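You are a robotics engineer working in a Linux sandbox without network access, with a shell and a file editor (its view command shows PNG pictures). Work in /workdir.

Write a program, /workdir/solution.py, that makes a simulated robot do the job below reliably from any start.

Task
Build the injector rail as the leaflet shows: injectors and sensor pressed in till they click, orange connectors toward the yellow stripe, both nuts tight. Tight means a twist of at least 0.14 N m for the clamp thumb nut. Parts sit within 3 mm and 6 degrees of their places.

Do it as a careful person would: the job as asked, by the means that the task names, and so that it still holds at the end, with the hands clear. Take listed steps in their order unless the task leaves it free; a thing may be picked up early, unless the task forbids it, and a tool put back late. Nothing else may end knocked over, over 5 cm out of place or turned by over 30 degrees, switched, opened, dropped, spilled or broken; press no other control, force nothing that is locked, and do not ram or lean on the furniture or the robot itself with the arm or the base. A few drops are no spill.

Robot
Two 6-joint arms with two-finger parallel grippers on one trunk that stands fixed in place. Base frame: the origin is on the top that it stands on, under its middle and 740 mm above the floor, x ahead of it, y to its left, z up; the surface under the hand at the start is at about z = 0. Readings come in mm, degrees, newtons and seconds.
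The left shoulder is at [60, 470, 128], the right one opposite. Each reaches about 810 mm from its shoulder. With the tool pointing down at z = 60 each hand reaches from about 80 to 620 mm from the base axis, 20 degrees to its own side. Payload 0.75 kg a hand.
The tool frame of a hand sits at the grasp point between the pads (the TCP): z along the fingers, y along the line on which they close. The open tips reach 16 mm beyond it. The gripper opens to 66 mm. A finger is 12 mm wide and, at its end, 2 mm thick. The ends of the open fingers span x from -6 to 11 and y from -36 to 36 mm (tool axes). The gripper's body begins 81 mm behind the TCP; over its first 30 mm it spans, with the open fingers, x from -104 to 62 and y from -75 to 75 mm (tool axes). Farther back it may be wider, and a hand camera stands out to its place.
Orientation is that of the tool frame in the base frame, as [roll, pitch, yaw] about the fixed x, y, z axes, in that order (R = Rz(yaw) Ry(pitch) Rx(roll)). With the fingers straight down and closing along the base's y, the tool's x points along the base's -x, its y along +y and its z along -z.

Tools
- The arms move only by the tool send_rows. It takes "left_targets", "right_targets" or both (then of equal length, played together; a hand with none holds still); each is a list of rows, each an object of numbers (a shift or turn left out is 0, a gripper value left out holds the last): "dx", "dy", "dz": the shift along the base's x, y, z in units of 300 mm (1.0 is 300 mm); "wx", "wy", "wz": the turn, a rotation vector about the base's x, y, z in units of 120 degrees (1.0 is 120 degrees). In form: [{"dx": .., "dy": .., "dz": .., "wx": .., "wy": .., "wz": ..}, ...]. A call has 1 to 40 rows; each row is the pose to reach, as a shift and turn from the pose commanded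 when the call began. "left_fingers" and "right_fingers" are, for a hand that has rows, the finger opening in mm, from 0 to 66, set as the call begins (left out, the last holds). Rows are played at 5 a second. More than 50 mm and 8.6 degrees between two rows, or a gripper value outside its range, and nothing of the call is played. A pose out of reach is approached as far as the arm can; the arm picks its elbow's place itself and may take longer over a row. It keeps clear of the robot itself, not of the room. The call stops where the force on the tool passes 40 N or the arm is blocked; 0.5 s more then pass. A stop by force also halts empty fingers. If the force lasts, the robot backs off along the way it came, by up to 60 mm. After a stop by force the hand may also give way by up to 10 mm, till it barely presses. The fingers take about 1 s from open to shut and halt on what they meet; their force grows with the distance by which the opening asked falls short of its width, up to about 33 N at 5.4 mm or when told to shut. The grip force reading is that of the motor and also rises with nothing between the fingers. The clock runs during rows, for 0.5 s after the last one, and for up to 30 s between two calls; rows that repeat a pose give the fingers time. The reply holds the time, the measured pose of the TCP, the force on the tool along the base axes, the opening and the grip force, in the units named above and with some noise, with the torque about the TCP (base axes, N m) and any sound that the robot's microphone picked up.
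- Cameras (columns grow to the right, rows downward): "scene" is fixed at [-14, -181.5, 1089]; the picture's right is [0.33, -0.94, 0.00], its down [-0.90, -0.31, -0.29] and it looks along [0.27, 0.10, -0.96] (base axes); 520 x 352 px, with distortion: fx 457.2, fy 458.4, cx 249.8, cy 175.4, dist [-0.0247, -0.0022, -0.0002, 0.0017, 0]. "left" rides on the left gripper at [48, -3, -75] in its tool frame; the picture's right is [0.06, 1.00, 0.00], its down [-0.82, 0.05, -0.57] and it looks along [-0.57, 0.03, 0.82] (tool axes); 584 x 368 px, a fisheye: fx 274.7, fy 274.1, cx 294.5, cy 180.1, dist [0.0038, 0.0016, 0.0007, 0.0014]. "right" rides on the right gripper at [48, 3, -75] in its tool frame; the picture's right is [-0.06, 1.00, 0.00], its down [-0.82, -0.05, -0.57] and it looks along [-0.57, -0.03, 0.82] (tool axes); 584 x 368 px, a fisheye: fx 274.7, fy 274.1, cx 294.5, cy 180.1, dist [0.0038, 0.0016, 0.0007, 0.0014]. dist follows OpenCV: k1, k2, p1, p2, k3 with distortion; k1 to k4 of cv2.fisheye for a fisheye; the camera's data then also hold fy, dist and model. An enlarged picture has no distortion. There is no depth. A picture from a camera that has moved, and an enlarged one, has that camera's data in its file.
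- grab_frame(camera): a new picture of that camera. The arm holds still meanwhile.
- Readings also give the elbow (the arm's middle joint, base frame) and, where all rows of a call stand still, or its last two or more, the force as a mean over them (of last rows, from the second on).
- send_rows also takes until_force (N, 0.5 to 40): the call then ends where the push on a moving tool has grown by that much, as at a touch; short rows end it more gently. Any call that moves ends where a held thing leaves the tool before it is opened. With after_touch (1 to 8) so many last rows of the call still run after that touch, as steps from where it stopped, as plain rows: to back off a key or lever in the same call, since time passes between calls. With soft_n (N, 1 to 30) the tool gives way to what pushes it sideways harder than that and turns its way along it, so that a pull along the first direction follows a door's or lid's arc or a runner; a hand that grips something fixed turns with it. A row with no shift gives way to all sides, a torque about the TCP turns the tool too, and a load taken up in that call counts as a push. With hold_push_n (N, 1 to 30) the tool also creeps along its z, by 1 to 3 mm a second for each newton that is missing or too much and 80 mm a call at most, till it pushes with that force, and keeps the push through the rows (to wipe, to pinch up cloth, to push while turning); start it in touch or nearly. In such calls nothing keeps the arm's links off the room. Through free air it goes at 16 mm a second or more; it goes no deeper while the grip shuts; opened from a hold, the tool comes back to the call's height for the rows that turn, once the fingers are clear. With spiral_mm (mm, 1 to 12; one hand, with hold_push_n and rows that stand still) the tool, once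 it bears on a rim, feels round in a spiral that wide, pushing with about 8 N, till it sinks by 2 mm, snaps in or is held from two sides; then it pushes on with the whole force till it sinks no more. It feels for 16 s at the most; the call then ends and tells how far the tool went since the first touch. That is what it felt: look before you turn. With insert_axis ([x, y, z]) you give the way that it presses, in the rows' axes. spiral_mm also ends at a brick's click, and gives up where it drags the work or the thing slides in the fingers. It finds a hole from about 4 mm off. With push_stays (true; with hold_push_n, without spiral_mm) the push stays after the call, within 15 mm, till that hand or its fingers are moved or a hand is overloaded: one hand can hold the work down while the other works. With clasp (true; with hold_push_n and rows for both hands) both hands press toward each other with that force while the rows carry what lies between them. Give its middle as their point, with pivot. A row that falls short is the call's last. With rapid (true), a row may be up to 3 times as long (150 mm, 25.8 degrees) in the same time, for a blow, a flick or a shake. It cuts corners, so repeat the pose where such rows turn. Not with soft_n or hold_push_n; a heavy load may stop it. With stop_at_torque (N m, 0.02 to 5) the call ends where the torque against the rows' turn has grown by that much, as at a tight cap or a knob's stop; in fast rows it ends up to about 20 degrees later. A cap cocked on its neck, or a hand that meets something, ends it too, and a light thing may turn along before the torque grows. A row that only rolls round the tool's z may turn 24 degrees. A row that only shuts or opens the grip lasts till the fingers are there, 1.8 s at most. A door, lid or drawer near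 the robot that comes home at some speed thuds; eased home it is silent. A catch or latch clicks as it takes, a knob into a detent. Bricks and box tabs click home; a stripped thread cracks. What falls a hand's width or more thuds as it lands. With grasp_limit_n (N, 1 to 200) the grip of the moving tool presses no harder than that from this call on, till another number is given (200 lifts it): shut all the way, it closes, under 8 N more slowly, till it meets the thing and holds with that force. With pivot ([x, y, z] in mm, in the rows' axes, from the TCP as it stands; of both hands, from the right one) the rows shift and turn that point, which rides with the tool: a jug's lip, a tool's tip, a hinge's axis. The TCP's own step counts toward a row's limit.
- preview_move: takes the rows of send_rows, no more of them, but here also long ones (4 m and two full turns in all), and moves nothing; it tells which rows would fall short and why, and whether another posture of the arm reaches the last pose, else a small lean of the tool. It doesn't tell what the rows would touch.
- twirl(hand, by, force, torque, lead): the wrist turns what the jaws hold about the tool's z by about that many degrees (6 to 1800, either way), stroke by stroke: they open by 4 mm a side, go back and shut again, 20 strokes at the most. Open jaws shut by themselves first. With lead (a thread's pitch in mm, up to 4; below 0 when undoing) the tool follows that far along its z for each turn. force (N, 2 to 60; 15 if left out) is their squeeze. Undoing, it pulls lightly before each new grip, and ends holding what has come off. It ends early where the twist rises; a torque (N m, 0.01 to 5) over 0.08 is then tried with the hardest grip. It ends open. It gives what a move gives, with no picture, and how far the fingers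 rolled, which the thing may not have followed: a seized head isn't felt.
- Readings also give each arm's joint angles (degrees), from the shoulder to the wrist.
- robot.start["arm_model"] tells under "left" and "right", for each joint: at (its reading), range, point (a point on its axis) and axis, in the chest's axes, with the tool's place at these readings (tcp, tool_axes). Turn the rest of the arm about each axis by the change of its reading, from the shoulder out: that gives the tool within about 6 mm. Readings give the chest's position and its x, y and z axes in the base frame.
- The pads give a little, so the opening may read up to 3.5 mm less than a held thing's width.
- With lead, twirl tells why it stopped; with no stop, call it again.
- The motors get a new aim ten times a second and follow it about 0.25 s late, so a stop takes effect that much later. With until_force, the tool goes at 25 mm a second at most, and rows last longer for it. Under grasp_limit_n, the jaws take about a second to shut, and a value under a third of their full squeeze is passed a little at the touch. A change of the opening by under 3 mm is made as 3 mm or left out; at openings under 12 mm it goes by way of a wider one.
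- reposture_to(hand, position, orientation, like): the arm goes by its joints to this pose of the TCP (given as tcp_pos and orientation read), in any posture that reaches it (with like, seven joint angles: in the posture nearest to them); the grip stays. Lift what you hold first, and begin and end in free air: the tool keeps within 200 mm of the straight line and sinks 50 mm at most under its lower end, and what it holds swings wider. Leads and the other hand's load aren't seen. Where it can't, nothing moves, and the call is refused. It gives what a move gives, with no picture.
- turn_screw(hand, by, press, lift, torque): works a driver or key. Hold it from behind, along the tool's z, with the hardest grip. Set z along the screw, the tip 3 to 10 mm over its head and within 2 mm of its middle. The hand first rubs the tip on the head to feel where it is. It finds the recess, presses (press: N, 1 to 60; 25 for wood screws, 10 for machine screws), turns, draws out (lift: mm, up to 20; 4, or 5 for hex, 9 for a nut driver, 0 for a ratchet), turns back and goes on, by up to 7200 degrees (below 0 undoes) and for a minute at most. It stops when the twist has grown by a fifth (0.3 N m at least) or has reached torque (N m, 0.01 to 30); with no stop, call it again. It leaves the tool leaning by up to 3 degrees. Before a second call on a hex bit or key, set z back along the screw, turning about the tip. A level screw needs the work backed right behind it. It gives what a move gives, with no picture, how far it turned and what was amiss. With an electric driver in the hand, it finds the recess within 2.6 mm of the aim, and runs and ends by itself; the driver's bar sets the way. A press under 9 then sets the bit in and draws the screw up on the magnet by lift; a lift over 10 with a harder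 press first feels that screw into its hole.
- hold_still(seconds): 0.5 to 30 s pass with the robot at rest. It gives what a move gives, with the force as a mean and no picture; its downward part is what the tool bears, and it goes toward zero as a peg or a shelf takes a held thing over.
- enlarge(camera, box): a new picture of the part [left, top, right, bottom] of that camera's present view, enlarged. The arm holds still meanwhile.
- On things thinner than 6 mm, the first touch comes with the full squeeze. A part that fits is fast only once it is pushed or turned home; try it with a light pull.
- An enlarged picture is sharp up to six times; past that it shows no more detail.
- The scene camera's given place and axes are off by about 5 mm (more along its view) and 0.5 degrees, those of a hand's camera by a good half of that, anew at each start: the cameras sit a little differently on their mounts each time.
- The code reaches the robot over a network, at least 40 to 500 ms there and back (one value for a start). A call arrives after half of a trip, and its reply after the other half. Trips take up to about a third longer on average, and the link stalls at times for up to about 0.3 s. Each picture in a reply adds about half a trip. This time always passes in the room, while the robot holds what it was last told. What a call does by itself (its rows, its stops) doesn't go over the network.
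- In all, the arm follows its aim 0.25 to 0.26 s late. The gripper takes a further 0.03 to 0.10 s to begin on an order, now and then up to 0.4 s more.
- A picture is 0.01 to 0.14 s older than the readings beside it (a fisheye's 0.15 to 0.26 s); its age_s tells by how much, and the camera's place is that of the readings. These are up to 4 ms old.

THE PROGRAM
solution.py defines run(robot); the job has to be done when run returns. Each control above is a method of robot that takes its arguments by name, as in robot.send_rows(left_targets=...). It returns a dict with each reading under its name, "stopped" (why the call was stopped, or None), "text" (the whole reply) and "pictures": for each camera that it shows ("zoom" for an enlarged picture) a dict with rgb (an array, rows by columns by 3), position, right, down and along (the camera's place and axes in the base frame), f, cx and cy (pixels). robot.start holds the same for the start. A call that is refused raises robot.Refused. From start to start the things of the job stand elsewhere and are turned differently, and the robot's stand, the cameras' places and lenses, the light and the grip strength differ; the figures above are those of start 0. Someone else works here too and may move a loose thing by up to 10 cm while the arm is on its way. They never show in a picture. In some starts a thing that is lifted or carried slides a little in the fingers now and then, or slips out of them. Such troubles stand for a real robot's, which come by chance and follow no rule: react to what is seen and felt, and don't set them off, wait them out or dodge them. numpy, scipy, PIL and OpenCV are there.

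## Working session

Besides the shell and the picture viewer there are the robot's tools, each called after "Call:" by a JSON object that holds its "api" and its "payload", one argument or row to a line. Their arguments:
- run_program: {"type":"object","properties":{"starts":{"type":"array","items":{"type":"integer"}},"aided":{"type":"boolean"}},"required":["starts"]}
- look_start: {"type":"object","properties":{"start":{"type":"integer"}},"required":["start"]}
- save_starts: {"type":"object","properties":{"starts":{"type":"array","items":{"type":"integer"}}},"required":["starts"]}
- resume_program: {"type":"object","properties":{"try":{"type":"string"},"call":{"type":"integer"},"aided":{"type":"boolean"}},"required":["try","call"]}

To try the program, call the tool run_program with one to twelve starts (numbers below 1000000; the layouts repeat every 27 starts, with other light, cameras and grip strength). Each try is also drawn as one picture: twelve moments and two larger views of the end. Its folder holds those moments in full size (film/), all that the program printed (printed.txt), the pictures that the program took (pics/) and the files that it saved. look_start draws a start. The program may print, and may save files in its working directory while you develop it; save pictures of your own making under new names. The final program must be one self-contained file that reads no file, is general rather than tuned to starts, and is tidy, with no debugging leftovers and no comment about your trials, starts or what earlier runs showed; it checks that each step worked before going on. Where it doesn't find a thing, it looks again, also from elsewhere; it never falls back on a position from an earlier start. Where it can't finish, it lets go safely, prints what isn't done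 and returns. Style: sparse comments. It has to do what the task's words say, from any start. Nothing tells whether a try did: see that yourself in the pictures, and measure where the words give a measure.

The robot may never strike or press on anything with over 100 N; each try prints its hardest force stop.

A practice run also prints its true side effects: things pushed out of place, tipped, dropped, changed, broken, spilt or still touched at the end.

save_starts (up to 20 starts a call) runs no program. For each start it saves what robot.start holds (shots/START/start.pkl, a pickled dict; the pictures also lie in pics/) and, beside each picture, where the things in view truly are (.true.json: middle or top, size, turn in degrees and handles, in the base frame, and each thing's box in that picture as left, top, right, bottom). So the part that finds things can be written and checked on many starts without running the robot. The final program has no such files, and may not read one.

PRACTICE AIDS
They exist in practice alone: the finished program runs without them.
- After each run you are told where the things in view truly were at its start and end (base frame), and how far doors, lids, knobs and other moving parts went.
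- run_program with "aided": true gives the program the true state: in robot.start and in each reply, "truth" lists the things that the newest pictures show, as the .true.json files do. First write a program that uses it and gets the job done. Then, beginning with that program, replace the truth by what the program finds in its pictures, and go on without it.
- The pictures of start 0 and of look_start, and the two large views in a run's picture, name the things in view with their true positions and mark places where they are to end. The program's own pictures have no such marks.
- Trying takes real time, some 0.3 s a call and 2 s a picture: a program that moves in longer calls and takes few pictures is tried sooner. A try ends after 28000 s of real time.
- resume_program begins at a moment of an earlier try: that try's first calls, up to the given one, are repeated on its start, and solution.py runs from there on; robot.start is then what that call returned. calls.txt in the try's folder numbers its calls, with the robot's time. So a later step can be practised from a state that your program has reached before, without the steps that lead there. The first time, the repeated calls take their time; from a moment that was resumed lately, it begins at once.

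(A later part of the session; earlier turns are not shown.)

```bash
cd /workdir; wc -l src/*.py dev/*.py; cat dev/build.sh; cat src/a_geom.py
```

```text
   139 src/a_geom.py
   133 src/b_vision.py
   210 src/c_arm.py
    65 src/d_room.py
    49 src/e_calib.py
    87 src/f_move.py
    97 src/g_plan.py
    97 src/h_find.py
   196 src/i_job.py
    47 dev/devkit.py
    83 dev/ex.py
    50 dev/kin.py
    13 dev/lay.py
    27 dev/m1.py
    10 dev/raw.py
     9 dev/sh.py
    43 dev/shape.py
    12 dev/sheet.py
    14 dev/show.py
    15 dev/t1.py
    14 dev/t10.py
    35 dev/t11.py
    15 dev/t12.py
    13 dev/t13.py
     9 dev/t14.py
    13 dev/t15.py
    16 dev/t2.py
    23 dev/t3.py
    34 dev/t4.py
    24 dev/t5.py
    20 dev/t6.py
    25 dev/t7.py
    34 dev/t8.py
    15 dev/t9.py
   142 dev/vis.py
   106 dev/x0.py
    12 dev/x1.py
    10 dev/x2.py
    14 dev/x3.py
  1970 total
#!/bin/bash
# build.sh EXPERIMENT : sources + aids + experiment -> solution.py
cd /workdir; cat src/[a-z]_*.py dev/devkit.py $1 > solution.py; python3 -m py_compile solution.py
"""Builds the injector rail: seals, injectors, sensor, clamp bar and thumb nuts."""
import itertools

import cv2
import numpy as np
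from numpy.linalg import inv, norm
from scipy.spatial import ConvexHull

# ---------------------------------------------------------------- geometry (mm, degrees)

X, Y, Z = np.eye(3)


def turn(vector):
    return cv2.Rodrigues(np.radians(np.asarray(vector, float)))[0]


def angles(R):
    return np.degrees(cv2.Rodrigues(np.ascontiguousarray(R[:3, :3]))[0].ravel())


def pose(R=None, p=None):
    T = np.eye(4)
    if R is not None:
        T[:3, :3] = R
    if p is not None:
        T[:3, 3] = p
    return T


def shift(x, y, z):
    return pose(None, (x, y, z))


def spin(vector):
    return pose(turn(vector))


def apply(T, points):
    return np.asarray(points) @ T[:3, :3].T + T[:3, 3]


def unit(v):
    return v / (norm(v) + 1e-12)


def wrap(a):
    return (a + 180) % 360 - 180


def heading(v):
    return np.degrees(np.arctan2(v[1], v[0]))


def between(a, b):
    return np.degrees(np.arccos(np.clip(unit(a) @ unit(b), -1, 1)))


def swing(a, b):
    """The least turn that takes direction a to direction b."""
    return turn(unit(np.cross(a, b)) * between(a, b))


def nudge(T, x, centre=(0, 0, 0)):
    """T shifted by x[:3] and turned by x[3:] about its own point centre."""
    R, c = turn(x[3:]), apply(T, centre)
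    return pose(R, c - R @ c + x[:3]) @ T


def difference(A, B, centre=(0, 0, 0)):
    return np.r_[apply(A, centre) - apply(B, centre), angles(A[:3, :3] @ B[:3, :3].T)]


def spread_along(R, sigmas):
    """The covariance of a pose whose shifts and turns along the axes R have these spreads."""
    A = np.kron(np.eye(2), R[:3, :3]) * sigmas
    return A @ A.T


def downward(yaw=0, pitch=0, roll=0):
    return turn(Z * yaw) @ np.diag([-1., 1, -1]) @ turn(Y * pitch) @ turn(X * roll)


def ring(r, z, x=0, y=0, n=40):
    a = np.arange(n) * 2 * np.pi / n
    return np.c_[x + r * np.cos(a), y + r * np.sin(a), np.full(n, z)]


class Solid:
    """A convex piece, or the rim of a hole; with a colour, its outline is looked for in pictures."""

    def __init__(self, points, colour=None):
        self.points, self.colour = np.array(points, float), colour
        self.planes = np.unique(ConvexHull(self.points).equations.round(5), axis=0) if np.ptp(self.points[:, 2]) > .01 else None


def hole(r, z, colour, x=0):
    return Solid(ring(r, z, x), colour)


def lathe(profile, colour=None, x=0):
    return Solid(np.vstack([ring(r, z, x) for r, z in profile]), colour)


def rod(r, z0, z1, colour=None, x=0):
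    return lathe([(r, z0), (r, z1)], colour, x)


def box(xs, ys, zs, colour=None):
    return Solid(list(itertools.product(xs, ys, zs)), colour)


# ---------------------------------------------------------------- the parts, each in its own frame

PORTS, STUDS, SENSOR_PORT = (-60, -20, 20, 60), (-94, 94), 128
RAIL_TOP, SHOULDER, STUD_TOP = 34, 74, 90
SHAPES = {
    'rail': [box((-108, 146), (-16.85, 16.85), (4, RAIL_TOP), 'red'), box((-80, 80), (-36, -24), (3.9, 4.1), 'yellow'),
             box((-125, 163), (-40, 40), (0, 3.8)), box((-138, -108), (-9, 9), (10, 28)), hole(5, RAIL_TOP, 'lit', SENSOR_PORT)]
            + [hole(9.2, RAIL_TOP, 'lit', x) for x in PORTS]
            + [rod(r, z0, z1, None, x) for x in STUDS for r, z0, z1 in ((6.3, RAIL_TOP, SHOULDER), (3, SHOULDER, STUD_TOP))],
    'seal': [lathe([(8.2, 0), (9, .8), (9, 10.2), (8.2, 11)], 'green'), hole(5.35, 10.1, 'lit green')],
    'injector': [rod(5, 0, 26), lathe([(9.5, 25.8), (11.05, 27.4), (11.05, 30)], 'black'), rod(11, 30, 36.8),
                 lathe([(11.05, 36.8), (11.05, 58.9), (9.5, 60.5)], 'black'), lathe([(4.5, 60.5), (4.5, 77.3), (3.8, 78)], 'brass'),
                 box((-6.5, 6.5), (10, 25.1), (41.3, 54.2), 'orange')],
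    'sensor': [lathe([(3.9, 0), (4.9, 1), (4.9, 14.2)], 'brass'), lathe([(9.8, 14.2), (10.35, 14.8), (10.35, 18.4), (9.8, 19)], 'brass'),
               lathe([(8.4, 19), (10.35, 21), (10.35, 35.9), (8.1, 38.2)], 'blue'), lathe([(5.9, 38.2), (5.9, 45.5), (5.4, 46)], 'black')],
    'bar': [box((-106, 106), (-11, 11), (0, 8), 'steel')] + [hole(5.4, 8, 'lit', x) for x in PORTS] + [hole(3.5, 8, 'lit', x) for x in STUDS],
    'nut': [lathe([(10.5, 4.7), (11, 5.2), (11, 15.5), (10.5, 16)], 'brass'), rod(8, 0, 4.7), hole(3.3, 16, 'lit')],
}


def fingers(opening, tips_only=False):
    blade = [(16, (-1.65, 8.3), (0, 1.85)), (-20, (-16.4, 16.9), (4.6, 13.8))] + [(-48, (-28, 27), (6, 29))] * (not tips_only)
    slide = [(-52, (-28, 10), (8, 70)), (-80, (-28, 27), (8, 70))]
    return [Solid([(x, s * (opening / 2 + y), z) for z, xs, ys in levels for x in xs for y in ys], 'black')
            for levels in [blade] + [slide] * (not tips_only) for s in (-1, 1)]
```

```bash
cd /workdir; cat src/b_vision.py
```

```text
# ---------------------------------------------------------------- pictures


class Picture:
    def __init__(self, data):
        self.data, self.rgb, self.f = data, data['rgb'], data['f']
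        self.given = pose(np.array([data['right'], data['down'], data['along']]).T, data['position'])
        self.pose = self.given
        self.maps = {}

    def project(self, points):
        """Pixels of points in the camera's frame."""
        c, d = np.atleast_2d(points), self.data
        r = np.hypot(c[:, 0], c[:, 1]) + 1e-9
        if d.get('model') == 'fisheye':
            t = np.arctan2(r, c[:, 2])
            gain = t * np.polyval(np.r_[d['dist'][::-1], 1], t * t) / r
        else:
            gain = 1 / np.maximum(c[:, 2], 1e-3)
            if 'dist' in d:
                gain = gain * np.polyval([d['dist'][1], d['dist'][0], 1], np.minimum(r * gain, 1) ** 2)
        return c[:, :2] * gain[:, None] * [self.f, d.get('fy', self.f)] + [d['cx'], d['cy']]

    def feature(self, colour):
        """A map that is higher on that colour than on what surrounds it."""
        if colour not in self.maps:
            image = cv2.GaussianBlur(self.rgb.astype('f4'), (0, 0), .8) + 12
            R, G, B = (image / 100).transpose(2, 0, 1)
            r, g, b = np.log(image).transpose(2, 0, 1)
            self.maps[colour] = {'red': R - G, 'lit': r, 'lit green': g, 'green': 1.5 * (g - r), 'orange': 1.5 * (R - G), 'blue': b - r,
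                                 'brass': 2 * (G - B), 'yellow': G - B, 'black': -(r + g + b) / 3, 'steel': 3 * (b - r)}[colour]
        return self.maps[colour]

    def edges(self, pixels, normals, colours, blur):
        """How sharply each colour falls off outward at pixels (points x trials x 2), from -1 to 1."""
        out = np.zeros(pixels.shape[:2], 'f4')
        for colour in set(colours):
            key, rows = (colour, round(blur, 1)), colours == colour
            if key not in self.maps:
                soft = cv2.GaussianBlur(self.feature(colour), (0, 0), blur)
                self.maps[key] = np.dstack([cv2.Sobel(soft, -1, 1, 0), cv2.Sobel(soft, -1, 0, 1)]) * np.float32(-.31 * np.hypot(blur, 1.2))
            slope = cv2.remap(self.maps[key], pixels[rows].astype('f4'), None, cv2.INTER_LINEAR)
            out[rows] = (slope * normals[rows, None]).sum(2)
        return out / (np.abs(out) + .15)


def hidden(points, eye, solids, margin):
    out = np.zeros(len(points), bool)
    for s in solids:
        if s.planes is not None:
            a = points @ s.planes[:, :3].T + s.planes[:, 3] - margin
            b = (eye - points) @ s.planes[:, :3].T
            t = -a / np.where(np.abs(b) < 1e-9, 1e-9, b)
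            out |= np.where(b < 0, t, 0).max(1).clip(0) < np.where(b >= 0, t, 1).min(1)
    return out


def outline(shape, T, picture, screens=()):
    """The visible outline of a shape at T in the camera's frame: points, pixels, outward normals, colours."""
    P, D, C = [np.zeros((0, 3))], [np.zeros((0, 3))], []
    for s in shape:
        c = apply(T, s.points)
        if s.colour is None or c[:, 2].max() < 20:
            continue
        hull = cv2.convexHull((1000 * c[:, :2] / c[:, 2:].clip(5)).astype('f4'), returnPoints=False)[:, 0]
        a, b = s.points[hull], s.points[np.roll(hull, -1)]
        length = norm(b - a, axis=1)
        end = np.cumsum(length)
        n = int(np.clip(end[-1] * picture.f / norm(c, axis=1).min() / 6, 16, 300))
        at = (np.arange(n) + .5) * end[-1] / n
        k = np.searchsorted(end, at)
        along = (b - a)[k] / length[k, None]
        P.append(b[k] - along * (end[k] - at)[:, None])
        D.append(-along if s.planes is None else along)
        C += [s.colour] * n
    P, D, C = np.vstack(P), np.vstack(D), np.array(C, str)
    c = apply(T, P)
    u = picture.project(c)
    t = picture.project(apply(T, P + .05 * D)) - u
    N = np.c_[t[:, 1], -t[:, 0]] / (norm(t, axis=1)[:, None] + 1e-12)
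    keep = (c[:, 2] > 10) & (u > 4).all(1) & (u < np.array(picture.rgb.shape[1::-1]) - 5).all(1)
    keep[keep] = ~hidden((P + Z * np.char.startswith(C, 'lit')[:, None])[keep], inv(T)[:3, 3], shape, -.15)
    for solids, S in screens:
        keep[keep] = ~hidden(apply(inv(S), c[keep]), inv(S)[:3, 3], solids, .4)
    return P[keep], u[keep], N[keep], C[keep]


class Fit:
    """Fits a shape's outline to a picture, from a guess with the given spread (mm, degrees; base axes).

    T is the pose in the base frame, score the share of the outline found, info how well the picture fixes the pose.
    """

    def __init__(self, shape, guess, picture, screens=(), reach=6., spread=(5, 5, 5, 3, 3, 3), centre=None):
        self.T, self.score, self.count = guess, 0., 0
        eye = inv(picture.pose)
        screens = [(solids, eye @ S) for solids, S in screens]
        P, u, N, C = outline(shape, eye @ guess, picture, screens)
        if len(P) < 12:
            return
        self.centre = centre = P.mean(0) if centre is None else np.asarray(centre, float)
        scale = picture.f / norm(apply(eye @ guess, centre))
        prior = np.diag(1 / np.array(spread, float) ** 2) if np.ndim(spread) == 1 else inv(spread)
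        T = guess
        if reach * scale > 5:
            step = max(1.2, reach * scale / 25)
            g = np.arange(-reach * scale, reach * scale + .1, step)
            grid = np.stack(np.meshgrid(g, g), -1).reshape(-1, 2)
            score = picture.edges(u[:, None] + grid, N, C, max(step, .5 * scale)).clip(0).mean(0)
            best = grid[(score * (1 - .15 * (grid ** 2).sum(1) / (reach * scale) ** 2)).argmax()]
            c = apply(guess, centre)
            J = (picture.project(apply(eye, c + np.eye(3))) - picture.project(apply(eye, c))).T
            T = shift(*np.linalg.solve(100 * J.T @ J + prior[:3, :3], 100 * J.T @ best)) @ guess
        for span in np.maximum(np.array([2.5, 2, 1.3, .8, .5, .4]).clip(0, reach) * scale, [4, 4, 3, 3, 2.5, 2]):
            P, u, N, C = outline(shape, eye @ T, picture, screens)
            if len(P) < 12:
                return
            t = np.linspace(-span, span, 41)
            S = picture.edges(u[:, None] + t[:, None] * N[:, None], N, C, max(.7, span / 8))
            S[:, 1:-1] *= (S[:, 1:-1] >= S[:, :-2]) & (S[:, 1:-1] > S[:, 2:])
            S = S[:, 1:-1] * (1 - .4 * (t[1:-1] / span) ** 2)
            d, sure = t[1:-1][S.argmax(1)], (2 * S.max(1) - .3).clip(0, 1)
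            J = np.stack([((picture.project(apply(eye @ nudge(T, .01 * e, centre), P)) - u) * N).sum(1) * 100 for e in np.eye(6)], 1)
            pull, x = prior @ difference(T, guess, centre), np.zeros(6)
            for tolerance in span / np.array([1, 2, 3, 4]):
                H = J.T * sure / (1 + ((d - J @ x) / tolerance) ** 2) ** 2 / max(2, span / 2) ** 2
                x = np.linalg.solve(H @ J + prior, H @ d - pull)
            T = nudge(T, x, centre)
        found = (sure > .2) & (np.abs(d - J @ x) < max(1.2, .25 * scale))
        self.T, self.score, self.count, self.info = T, found.mean(), found.sum(), H @ J
        self.by_colour = {colour: found[C == colour].mean() for colour in set(C)}
```

```bash
cd /workdir; cat src/c_arm.py
```

```text
# ---------------------------------------------------------------- the arms

UPPER_ARM, FOREARM, HAND, CRANK = 305.94, 300., 199.8, 11.31
LOWEST, HIGHEST = np.array([-165, -95, 30, -165, 12, -170]), np.array([165, 66, 172, 165, 123, 170])
# A soft joint's command less its angle, as it turns down and up: by friction alone, and per 100 mm of lever under gravity.
LAG = np.array([[-.16, -.35, -.63, -.14, -.24, -.18], [.14, .38, .05, .14, .16, .1]])
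SAG = np.array([[0, -.52, 0, -.46, -.18, 0], [0, -.15, 0, -.46, -.26, 0]])
STIFFNESS = np.array([2.9, 4.2, 7.2, 1.5, 4.5, .7])  # N m per degree
SHOULDER_JOINT, ROLL_JOINT = np.eye(6)[[1, 5]]


class Trouble(Exception):
    """A step did not work out."""


def skeleton(q):
    """Elbow, wrist and tool pose, from the shoulder."""
    R = turn(Z * q[0])
    elbow = (R @ turn(Y * (q[1] + CRANK)))[:, 2] * UPPER_ARM
    R = R @ turn(Y * (q[1] + q[2]))
    wrist = elbow + R[:, 2] * FOREARM
    R = R @ turn(Z * q[3]) @ turn(Y * q[4]) @ turn(Z * q[5])
    return elbow, wrist, pose(R, wrist + R[:, 2] * HAND)


def joints(T):
    """The joint angles for one tool pose, or for a stack of them."""
    x, y, z = np.moveaxis(T[..., :3, 3] - T[..., :3, 2] * HAND, -1, 0)
    waist = np.arctan2(y, x)
    bend = np.arccos(np.clip((x * x + y * y + z * z - UPPER_ARM ** 2 - FOREARM ** 2) / (2 * UPPER_ARM * FOREARM), -1, 1))
    lean = np.arctan2(np.hypot(x, y), z) - np.arctan2(FOREARM * np.sin(bend), UPPER_ARM + FOREARM * np.cos(bend))
    a, b, c = np.moveaxis(T[..., :3, :3], (-2, -1), (0, 1))
    a, b = np.cos(waist) * a + np.sin(waist) * b, np.cos(waist) * b - np.sin(waist) * a
    a, c = np.cos(lean + bend) * a - np.sin(lean + bend) * c, np.sin(lean + bend) * a + np.cos(lean + bend) * c
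    q = np.stack([waist, lean, bend, np.arctan2(b[2], a[2]), np.arccos(np.clip(c[2], -1, 1)), np.arctan2(c[1], -c[0])], -1)
    return np.degrees(q) + (0, -CRANK, CRANK, 0, 0, 0)


def levers(q):
    elbow, wrist, T = skeleton(q)
    forearm, side = unit(wrist - elbow), turn(Z * q[0])[:, 1]
    hand = np.cross(Z, T[:3, 2])
    return np.array([0, np.cross(Z, .2 * elbow + .8 * wrist + 50 * T[:3, 2]) @ side / 100, 0, hand @ forearm, hand @ unit(np.cross(forearm, T[:3, 2])), 0])


class Arm:
    """Poses are true ones: the readings, put right by error (joint offsets, base shift, camera mount)."""

    def __init__(self, robot, side):
        self.robot, self.side, self.sign = robot, side, 1 if side == 'left' else -1
        self.base = shift(60, 470 * self.sign, 128)
        self.error = np.zeros(15)
        self.lens = Picture(robot.start['pictures'][side])
        self.note(robot.start)
        self.bracket = inv(self.tool) @ self.lens.given
        self.lag, self.heard = LAG.copy(), ''
        self.held, self.hold, self.parked = None, None, False
        self.recall()

    def note(self, reply):
        r, p, y = reply[self.side + '_orientation']
        self.q = joints(inv(self.base) @ pose(turn(Z * y) @ turn(Y * p) @ turn(X * r), reply[self.side + '_tcp_pos']))
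        self.carrier = None
        self.opening, self.force = reply[self.side + '_opening'], np.array(reply[self.side + '_force'])
        self.reply = reply

    def recall(self):
        """Works out the commanded posture from the motors' effort, after the robot has changed it."""
        self.aim, self.doubt = self.pushing(self.q, -self.force, -np.array(self.reply[self.side + '_ft_torque'])), 1.

    def tool_at(self, q, error=None):
        e = self.error if error is None else error
        return shift(*e[6:9]) @ self.base @ skeleton(q + e[:6])[2]

    def mount(self, error=None):
        e = self.error if error is None else error
        return self.bracket @ pose(turn(e[12:]), e[9:12])

    @property
    def tool(self):
        return self.tool_at(self.q)

    def solve(self, T):
        return wrap(joints(shift(*-self.error[6:9] - self.base[:3, 3]) @ T) - self.error[:6])

    def reaches(self, T, spare=0):
        q = self.solve(T)
        return bool((q > LOWEST + spare).all() and (q < HIGHEST - spare).all())

    def play(self, path, opening=None, **options):
        """Commands joint postures as rows; false if the call was stopped."""
        for first in range(0, len(path), 40):
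            start, rows = skeleton(self.aim)[2], []
            for q in path[first:first + 40]:
                d = difference(skeleton(q)[2], start) / np.repeat((300, 120), 3)
                rows.append(dict(zip(('dx', 'dy', 'dz', 'wx', 'wy', 'wz'), d.tolist())))
            if opening is not None:
                options[self.side + '_fingers'] = float(opening)
            self.note(self.robot.send_rows(**{self.side + '_targets': rows}, **options))
            self.aim = q
            self.heard += self.reply['text'].partition('heard:')[2].partition('\n')[0]
            if self.reply['stopped']:
                self.note(self.robot.send_rows(**{self.side + '_targets': [{}] * 2}))
                self.recall()
                return False
        return True

    def steps(self, a, b, pace=40.):
        """Postures from a to b, evenly by the joints, none more than pace mm from the last."""
        n = 1
        while True:
            path = [a + (b - a) * k / n for k in range(n + 1)]
            poses = [skeleton(q)[2] for q in path]
            moves = np.array([difference(B, A) for A, B in zip(poses, poses[1:])])
            over = max(norm(moves[:, :3], axis=1).max() / pace, norm(moves[:, 3:], axis=1).max() / 7.5)
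            if over <= 1:
                return path[1:]
            n = int(n * over) + 1

    def lead(self, q, way):
        """The command that brings the joints to q, each turning its way (-1, 1) or resting within its friction (0)."""
        low, high = self.lag + SAG * levers(q)
        return q + (low + high) / 2 + way * (high - low) / 2

    def jacobian(self, q, point=(0, 0, 0)):
        return np.array([difference(self.tool_at(q + .01 * e), self.tool_at(q), point) * 100 for e in np.eye(6)]).T

    def pushing(self, q, force, torque=(0, 0, 0), point=(0, 0, 0)):
        """The command with which the tool's point, blocked at q, presses with this force."""
        return self.lead(q, 0) + np.r_[np.degrees(force) / 1000, torque] @ self.jacobian(q, point) / STIFFNESS

    def drive(self, goals, pace=40., learn=.12, relax=True, **options):
        """Goes through these postures and comes to rest in the last; from its miss it learns the joints' lag."""
        path, last, aim = [], self.q, self.aim
        for q in goals:
            if q is not last:
                way = np.sign(q - last) * (np.abs(q - last) > .02)
            ahead = self.lead(q, way)
            path += self.steps(aim, ahead, pace)
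            last, aim = q, ahead
        if not self.play(path + [aim, aim] + [self.lead(last, 0)] * relax, **options):
            return False
        miss = (last - self.q).clip(-.7, .7) * np.abs(way)
        self.lag = (self.lag + learn * miss * np.array([way < 0, way > 0])).clip(LAG - .9, LAG + .9)
        if learn:
            self.aim, self.doubt = self.aim - .5 * self.doubt * miss, .6 * self.doubt
        return True

    def line(self, T, pace=12., **options):
        start = self.tool
        d = difference(T, start)
        n = int(max(norm(d[:3]) / pace, norm(d[3:]) / 6)) + 1
        return self.drive([self.solve(nudge(start, d * k / n)) for k in range(1, n + 1)], **options)

    def settle(self, T, point=(0, 0, 0), across=.6, along=1.2, tilt=1., tries=12):
        """Brings the tool's point to its place in T, with as few joints as will do; along is the slack on the shoulder's arc."""
        if tries and norm(difference(T, self.tool, point)[:3]) > 4:
            self.line(T, 6)
        arc = self.jacobian(self.q, point)[:, 1]
        weight = (np.eye(6) - np.outer(arc / arc[2] * (1, 1, 0, 1, 1, 1), np.eye(6)[2])) / np.c_[[across, across, along, tilt, tilt, tilt]]
        for left in range(tries, -1, -1):
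            d = weight @ difference(T, self.tool, point)
            good = max(norm(d[:2]), abs(d[2]), norm(d[3:])) < 1
            if good or not left:
                return good
            J = weight @ self.jacobian(self.q, point)
            choices = []
            for moving in itertools.product((0, 1), repeat=6):
                change = np.linalg.lstsq(J * moving, d, rcond=None)[0] * moving
                choices.append((norm(d - J @ change) ** 2 + .006 * ((J * moving) ** 2).sum(), change))
            change = min(choices[1:], key=lambda c: c[0])[1]
            if not self.drive([self.q + change], learn=.4):
                return False

    def dipped(self, q, depth, point=(0, 0, 0)):
        """The posture that is lower by the shoulder alone: the other joints stay stuck, so the tool keeps its line."""
        return q - SHOULDER_JOINT * depth / self.jacobian(q, point)[2, 1]

    def dip(self, depth, point=(0, 0, 0), **options):
        return self.drive([self.dipped(self.q, depth, point)], pace=2.5, learn=0, **options)

    def push(self, force, point=(0, 0, 0), **options):
        aim = self.pushing(self.q, -Z * force, point=point)
        return self.play(self.steps(self.aim, aim, 4) + [aim] * 2, **options)

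    def grip(self, opening, force=200, rows=2):
        self.play([self.aim] * rows, opening, grasp_limit_n=force)

    def look(self, point=None, size=150):
        """A picture from the hand: the whole view, or size mm round a point."""
        if point is None:
            picture = Picture(self.robot.grab_frame(camera=self.side)['pictures'][self.side])
        else:
            c = apply(inv(self.tool @ self.mount()), point)
            height, width = self.lens.rgb.shape[:2]
            half = np.clip(self.lens.f * np.arctan2(size / 2, norm(c)), 45, height / 2 - 1)
            u = self.lens.project(c)[0].clip(half, (width - half - 1, height - half - 1))
            picture = Picture(self.robot.enlarge(camera=self.side, box=np.r_[u - half, u + half].tolist())['pictures']['zoom'])
        if self.carrier is None:
            self.carrier = inv(picture.given) @ self.base @ skeleton(self.q)[2]
        self.q = picture.q = joints(inv(self.base) @ picture.given @ self.carrier)
        picture.pose = self.tool @ self.mount()
        return picture

    def view(self, point, distance, R):
        """The tool pose with axes R whose camera looks at a point from that far."""
        camera = pose(R) @ self.mount()
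        return pose(R, point - camera[:3, 2] * distance - camera[:3, 3])
```

```bash
cd /workdir; cat src/d_room.py src/e_calib.py src/f_move.py src/g_plan.py
```

```text
# ---------------------------------------------------------------- what stands in the way

SHAPES['long block'] = [box((-100, 100), (-35, 35), (0, 32), 'wood')]
SHAPES['square block'] = [box((-30, 30), (-30, 30), (0, 20), 'wood')]
SHAPES['leaflet'] = [Solid([(x, y, z) for x in (-210, 210) for y, z in ((0, 0), (134, 265), (193, 0))])]
SHAPES['pole'] = [rod(48, 0, 50), Solid(np.vstack([ring(32, 40), ring(60, 700, -150)]))]
SHAPES['foot'] = [rod(108, 0, 22), rod(62, 0, 170)]


def lattice(xs, ys, zs, gap):
    axes = [np.linspace(a, b, int(abs(b - a) / gap) + 2) for a, b in (xs, ys, zs)]
    P = np.array(list(itertools.product(*axes)))
    return P[((P == P.min(0)) | (P == P.max(0))).any(1)]


def cloud(shape, gap=5):
    """Points on the edges and faces of a shape."""
    out = []
    for s in shape:
        if s.planes is not None and len(s.points) == 8:
            out.append(lattice(*zip(s.points.min(0), s.points.max(0)), gap))
        elif s.planes is not None:
            low, high = s.points[:40:4], s.points[-40::4]
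            out += [s.points[::4]] + [low + (high - low) * t for t in np.linspace(0, 1, int((high - low)[0, 2] / gap) + 2)]
    return np.vstack(out)


HAND_BODY = np.vstack([lattice((-30, 30), (-76, 76), (-112, -74), 12), lattice((30, 63), (-10, 10), (-95, -66), 10),
                       lattice((-105, -40), (-23, 23), (-140, -80), 14), lattice((-35, 35), (-35, 35), (-230, -112), 20)])
FINGER = np.array([(np.interp(-z, (-16, 20, 48, 74), np.array((-1.7, -16.4, -28, -22)) * (1 - a) + np.array((8.3, 16.9, 27, 22)) * a),
                    np.interp(-z, (-16, 20, 48, 74), np.array((0, 4, 6, 6)) * (1 - b) + np.array((2, 14, 24, 25)) * b), z)
                   for z in np.arange(16, -75, -4.5) for a in np.linspace(0, 1, 3 if z > 0 else 7) for b in (0, 1)])


def hand_points(opening):
    one = FINGER + Y * opening / 2
    return np.vstack([one, one * (1, -1, 1), HAND_BODY])


class Thing:
    def __init__(self, kind, T):
        self.kind, self.T, self.shape = kind, T, SHAPES[kind]
        corners = np.vstack([s.points for s in self.shape])
        self.centre = (corners.min(0) + corners.max(0)) / 2
        self.radius = norm(corners - self.centre, axis=1).max()
        self.cloud = cloud(self.shape)

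    @property
    def middle(self):
        return apply(self.T, self.centre)

    def distance(self, points, limit=30.):
        points = points[norm(points - self.middle, axis=1) < self.radius + limit]
        if len(points):
            points = apply(inv(self.T), points)
            for s in self.shape:
                if s.planes is not None:
                    limit = min(limit, (points @ s.planes[:, :3].T + s.planes[:, 3]).max(1).min())
        return limit


def clearance(points, things, limit=30.):
    return min([limit] + [t.distance(points, limit) for t in things])


# ---------------------------------------------------------------- calibration


class Calibration:
    """A Kalman filter over both arms' errors and the rail's place (x, y, z, turn)."""

    def __init__(self, arms, rail):
        self.arms, self.rail = arms, rail
        spread = [1.2, .6, .6, 3, 2.5, 3, 2, 2, 1.5, 2.5, 2.5, 3.5, .3, .3, .3]
        self.x, self.P = np.zeros(34), np.diag(np.r_[spread, spread, 1, 1, 1, 1]) ** 2
        self.place_rail(rail.T)

    def place_rail(self, T, spread=(12, 12, .3, 2)):
        self.x[30:] = T[0, 3], T[1, 3], 0, heading(T[:3, 0])
        self.P[30:], self.P[:, 30:] = 0, 0
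        self.P[30:, 30:] = np.diag(spread) ** 2
        self.publish()

    def loosen_rail(self):
        self.P[30:, 30:] += np.diag([.7, .7, 0, .3]) ** 2

    def publish(self):
        self.arms[0].error, self.arms[1].error = self.x[:15], self.x[15:30]
        self.rail.T = pose(turn(Z * self.x[33]), self.x[30:33])

    def linearised(self, arm, picture, T, centre, own_fingers=False):
        """How far T, as seen in the picture, is from what the state foretells, and how that changes with the state."""
        seen, first = inv(picture.pose) @ T, 15 * self.arms.index(arm)

        def miss(x):
            tool = arm.tool_at(picture.q, x[first:first + 15])
            foretold = tool if own_fingers else pose(turn(Z * x[33]), x[30:33])
            return difference(tool @ arm.mount(x[first:first + 15]) @ seen, foretold, centre)

        now = miss(self.x)
        return now, np.array([(miss(self.x + .01 * e) - now) * 100 for e in np.eye(34)]).T

    def update(self, arm, picture, fit, own_fingers=False):
        miss, J = self.linearised(arm, picture, fit.T, fit.centre, own_fingers)
        noise = 4 * inv(fit.info + 1e-4 * np.eye(6)) + np.diag([.25, .25, .3, .12, .12, .12]) ** 2
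        S = J @ self.P @ J.T + noise
        if miss @ inv(S) @ miss > 60:
            return False
        K = self.P @ J.T @ inv(S)
        self.x, self.P = self.x - K @ miss, self.P - K @ J @ self.P
        self.publish()
        return True


# ---------------------------------------------------------------- moving about


class Mover:
    """Keeps the arms clear of the things."""

    def __init__(self, robot):
        self.robot = robot
        self.arms = [Arm(robot, 'left'), Arm(robot, 'right')]
        self.things = [Thing('pole', np.eye(4))] + [Thing('foot', shift(60, y, 0)) for y in (470, -470)]

    def of(self, *kinds):
        return [t for t in self.things if t.kind in kinds]

    def others(self, *but):
        return [t for t in self.things if t not in but]

    def room(self, arm, q, floor=30., enough=25.):
        """The least gap between the arm, with what it holds, and the things or a floor."""
        elbow, wrist, _ = skeleton(q + arm.error[:6])
        tool = arm.tool_at(q)
        points = hand_points(arm.opening)
        if arm.held:
            points = np.vstack([points, apply(arm.hold, arm.held.cloud)])
        points = apply(tool, points)
        things = self.others(arm.held)
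        gap = min(clearance(points, things, enough), points[:, 2].min() - floor + enough)
        forearm = apply(arm.base, np.linspace(elbow, wrist, 12))
        return min(gap, clearance(forearm, [t for t in things if t.kind != 'foot'], enough + 40) - 40)

    def raised(self, arm, q, height):
        """Postures that lift the tool to a height, drawing it in where the arm is too short."""
        out, T = [q], arm.tool_at(q)
        while T[2, 3] < height - 1:
            T = shift(0, 0, min(15, height - T[2, 3])) @ T
            for _ in range(12):
                if arm.reaches(T):
                    break
                inward = unit((arm.base[:3, 3] - T[:3, 3]) * (1, 1, 0))
                if arm.solve(T)[2] < LOWEST[2]:
                    T = shift(*3 * inward) @ T
                else:
                    T = nudge(T, np.r_[0, 0, 0, np.cross(Z, inward) * (1.5 if arm.solve(T)[4] > HIGHEST[4] else -1.5)])
            if not arm.reaches(T) or np.abs(arm.solve(T) - out[-1]).max() > 25:
                break
            out.append(arm.solve(T))
        return out

    def free(self, arm, a, b, gap):
        return all(self.room(arm, q) >= gap for q in [a] + arm.steps(a, b, 20)[::-1])

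    def route(self, arm, goal):
        """The legs of a way to a posture: up, across and down."""
        low = min(arm.tool[2, 3], arm.tool_at(goal)[2, 3])
        chance = np.random.default_rng(0)
        for gap, detours in ((24, 0), (14, 0), (14, 25), (5, 25)):
            for height in low + np.array([0, 25, 50, 85, 130, 190]):
                up, down = self.raised(arm, arm.q, height), self.raised(arm, goal, height)[::-1]
                if min(self.room(arm, up[-1]), self.room(arm, down[0])) < gap:
                    continue
                if min(self.room(arm, q, 0) - min(3, self.room(arm, ends, 0) - 1) for leg, ends in ((up, arm.q), (down, goal)) for q in leg) < 0:
                    continue
                if self.free(arm, up[-1], down[0], gap):
                    return up[1:], down[:1], down[1:]
                for _ in range(detours):
                    via = ((up[-1] + down[0]) / 2 + chance.normal(0, (15, 25, 25, 15, 20, 50)) - (0, 20, 0, 0, 0, 0)).clip(LOWEST, HIGHEST)
                    if self.free(arm, via, up[-1], gap) and self.free(arm, via, down[0], gap):
                        return up[1:], [via, down[0]], down[1:]
        raise Trouble('no clear way for the %s arm' % arm.side)

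    def go(self, arm, T):
        if not arm.reaches(T, -1):
            raise Trouble('out of reach')
        for other in self.arms:
            if other is not arm and not other.parked:
                self.park(other)
        self.follow(arm, arm.solve(T))
        arm.parked = False

    def park(self, arm):
        self.follow(arm, arm.solve(pose(downward(), (270, 470 * arm.sign, 260))))
        arm.parked = True

    def follow(self, arm, goal):
        goals = [q for leg in self.route(arm, goal) for q in leg + leg[-1:]]
        if not arm.drive(goals):
            raise Trouble('the %s arm met something: %s' % (arm.side, arm.reply['stopped']))
# ---------------------------------------------------------------- choosing grasps

PAD = 3.3  # the middle of the fingertips along the tool's x
# For each part: height of the grasp on its axis, how far the fingertips go past it, the opening to come with, squeeze.
GRIPS = {'seal': (8, 3, 29, 1), 'injector': (71.5, 4.5, 27, 20), 'sensor': (30, 4.5, 32, 20), 'bar': (4, 1, 33, 15), 'nut': (10, 5, 33, 10)}


def upright(T):
    return T[2, 2] > .8


def grasp_pose(kind, azimuth, lean):
    """The tool's pose in the part's frame."""
    height, depth, _, _ = GRIPS[kind]
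    pad = 0 if kind == 'nut' else PAD
    if kind in ('seal', 'bar'):
        depth -= 5 * abs(np.sin(np.radians(lean)))
    return pose(downward(azimuth, lean), Z * height) @ shift(-pad, 0, depth - 16)


def grasps(kind, T):
    """Grasps of a part that rests at T, each with how awkward it is."""
    if kind == 'bar':
        return [(grasp_pose(kind, azimuth, lean), abs(lean) / 15) for azimuth in (0, 180) for lean in (0, -12, 12, -24, 24)]
    if upright(T):
        level = [azimuth for azimuth in range(0, 360, 15) if abs(T[2, :3] @ downward(azimuth)[:, 1]) < .1]
        return [(grasp_pose(kind, azimuth, lean), abs(lean) / 8) for azimuth in level for lean in (0, -12, 12, -24, 24)]
    up = heading(T[2, :2])
    return [(grasp_pose(kind, up + side + roll, lean * sign), abs(roll) / 12 + (lean - 45) / 20 + (sign < 0 and kind == 'injector') * lean / 40)
            for side, sign in ((0, 1), (180, -1)) for roll in (0, -15, 15, -30, 30) for lean in (45, 52, 60, 70, 90)]


class Planner(Mover):
    def strain(self, arm, poses, fine=False):
        """How near the arm is to its limits at these poses and just over them; for fine work a bent elbow is steadier."""
        q = np.array([arm.solve(poses), arm.solve(shift(0, 0, 25) @ poses)])
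        spare = np.minimum(q - LOWEST, HIGHEST - q).min(0)
        cost = (1 - spare / (10, 10, 14, 20, 12, 10)).clip(0) @ (2, 2, 2, 2, 2, 3) + (35 - q[0, ..., 4]).clip(0) / 8 + fine * (68 - q[0, ..., 2]).clip(0) / 4
        return np.where(spare.min(-1) < 0, np.inf, cost)

    def crowding(self, T, opening, *but):
        """How near the open hand is to other things, at T and on its way there."""
        points = apply(T, hand_points(opening))
        if points[:, 2].min() < 1 or apply(T, HAND_BODY)[:, 2].min() < 9:
            return np.inf
        gap = clearance(np.vstack([points, points[::2] + 12 * Z, points[1::2] + 25 * Z]), self.others(*but), 10)
        return np.inf if gap < 1.5 else (10 - gap) / 3

    def carry(self, thing, T, targets, limit=np.inf, fine=False):
        """The best way to take a thing from T to one of the target poses: (cost, arm, grasp, target), or None."""
        opening, targets, best, options = GRIPS[thing.kind][2], np.array(targets), None, []
        for G, cost in grasps(thing.kind, T):
            for arm in self.arms:
                total = cost + self.strain(arm, T @ G) + self.strain(arm, targets @ G, fine)
                options += [(total[k], cost, arm, G, k) for k in np.flatnonzero(total < limit)]
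        at_pick, tried = {}, 0
        for total, _, arm, G, k in sorted(options, key=lambda o: o[0]):
            if total >= limit or (best and tried > 60):
                break
            if id(G) not in at_pick:
                at_pick[id(G)] = self.crowding(T @ G, opening, thing)
            total += at_pick[id(G)]
            if total < limit:
                total += self.crowding(targets[k] @ G, opening - 3, thing)
                tried += 1
            if total < limit:
                limit, best = total, (total, arm, G, targets[k])
        return best

    def relay(self, thing, targets, limit):
        """The best first leg to a free spot on the table from where a thing can go on to its targets, or None."""
        if limit < 2.5:
            return None
        rest = np.eye(4) if upright(thing.T) else shift(*-thing.middle[:2], 0) @ thing.T
        spots = []
        for x, y in itertools.product(range(120, 500, 25), range(-400, 401, 25)):
            near = [norm(arm.base[:2, 3] - (x, y)) for arm in self.arms]
            taker = near[int(np.argmin([norm(arm.base[:3, 3] - targets[0, :3, 3]) for arm in self.arms]))]
            giver = near[int(np.argmin([norm(arm.base[:3, 3] - thing.middle) for arm in self.arms]))]
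            if max(taker, giver) < 580 and min(near) > 260:
                gap = clearance(ring(thing.radius * .7, 8, x, y, 12), self.others(thing), 70)
                if gap > 22:
                    spots.append((max(taker, giver, 480) / 15 - gap / 10, x, y))
        best, used = None, []
        for _, x, y in sorted(spots):
            if any(np.hypot(x - u, y - v) < 60 for u, v in used):
                continue
            used.append((x, y))
            for yaw in [0] if upright(thing.T) and thing.kind != 'bar' else range(0, 360, 30):
                T = shift(x, y, 0) @ spin(Z * yaw) @ rest
                second = self.carry(thing, T, targets, limit, fine=True)
                first = second and self.carry(thing, thing.T, [T] if yaw or not upright(T) or thing.kind == 'bar' else turned(T, 45), limit=(limit - second[0]) * 2)
                if first:
                    limit, best = second[0] + first[0] / 2, first
            if len(used) >= (3 if best else 10):
                break
        return best
```

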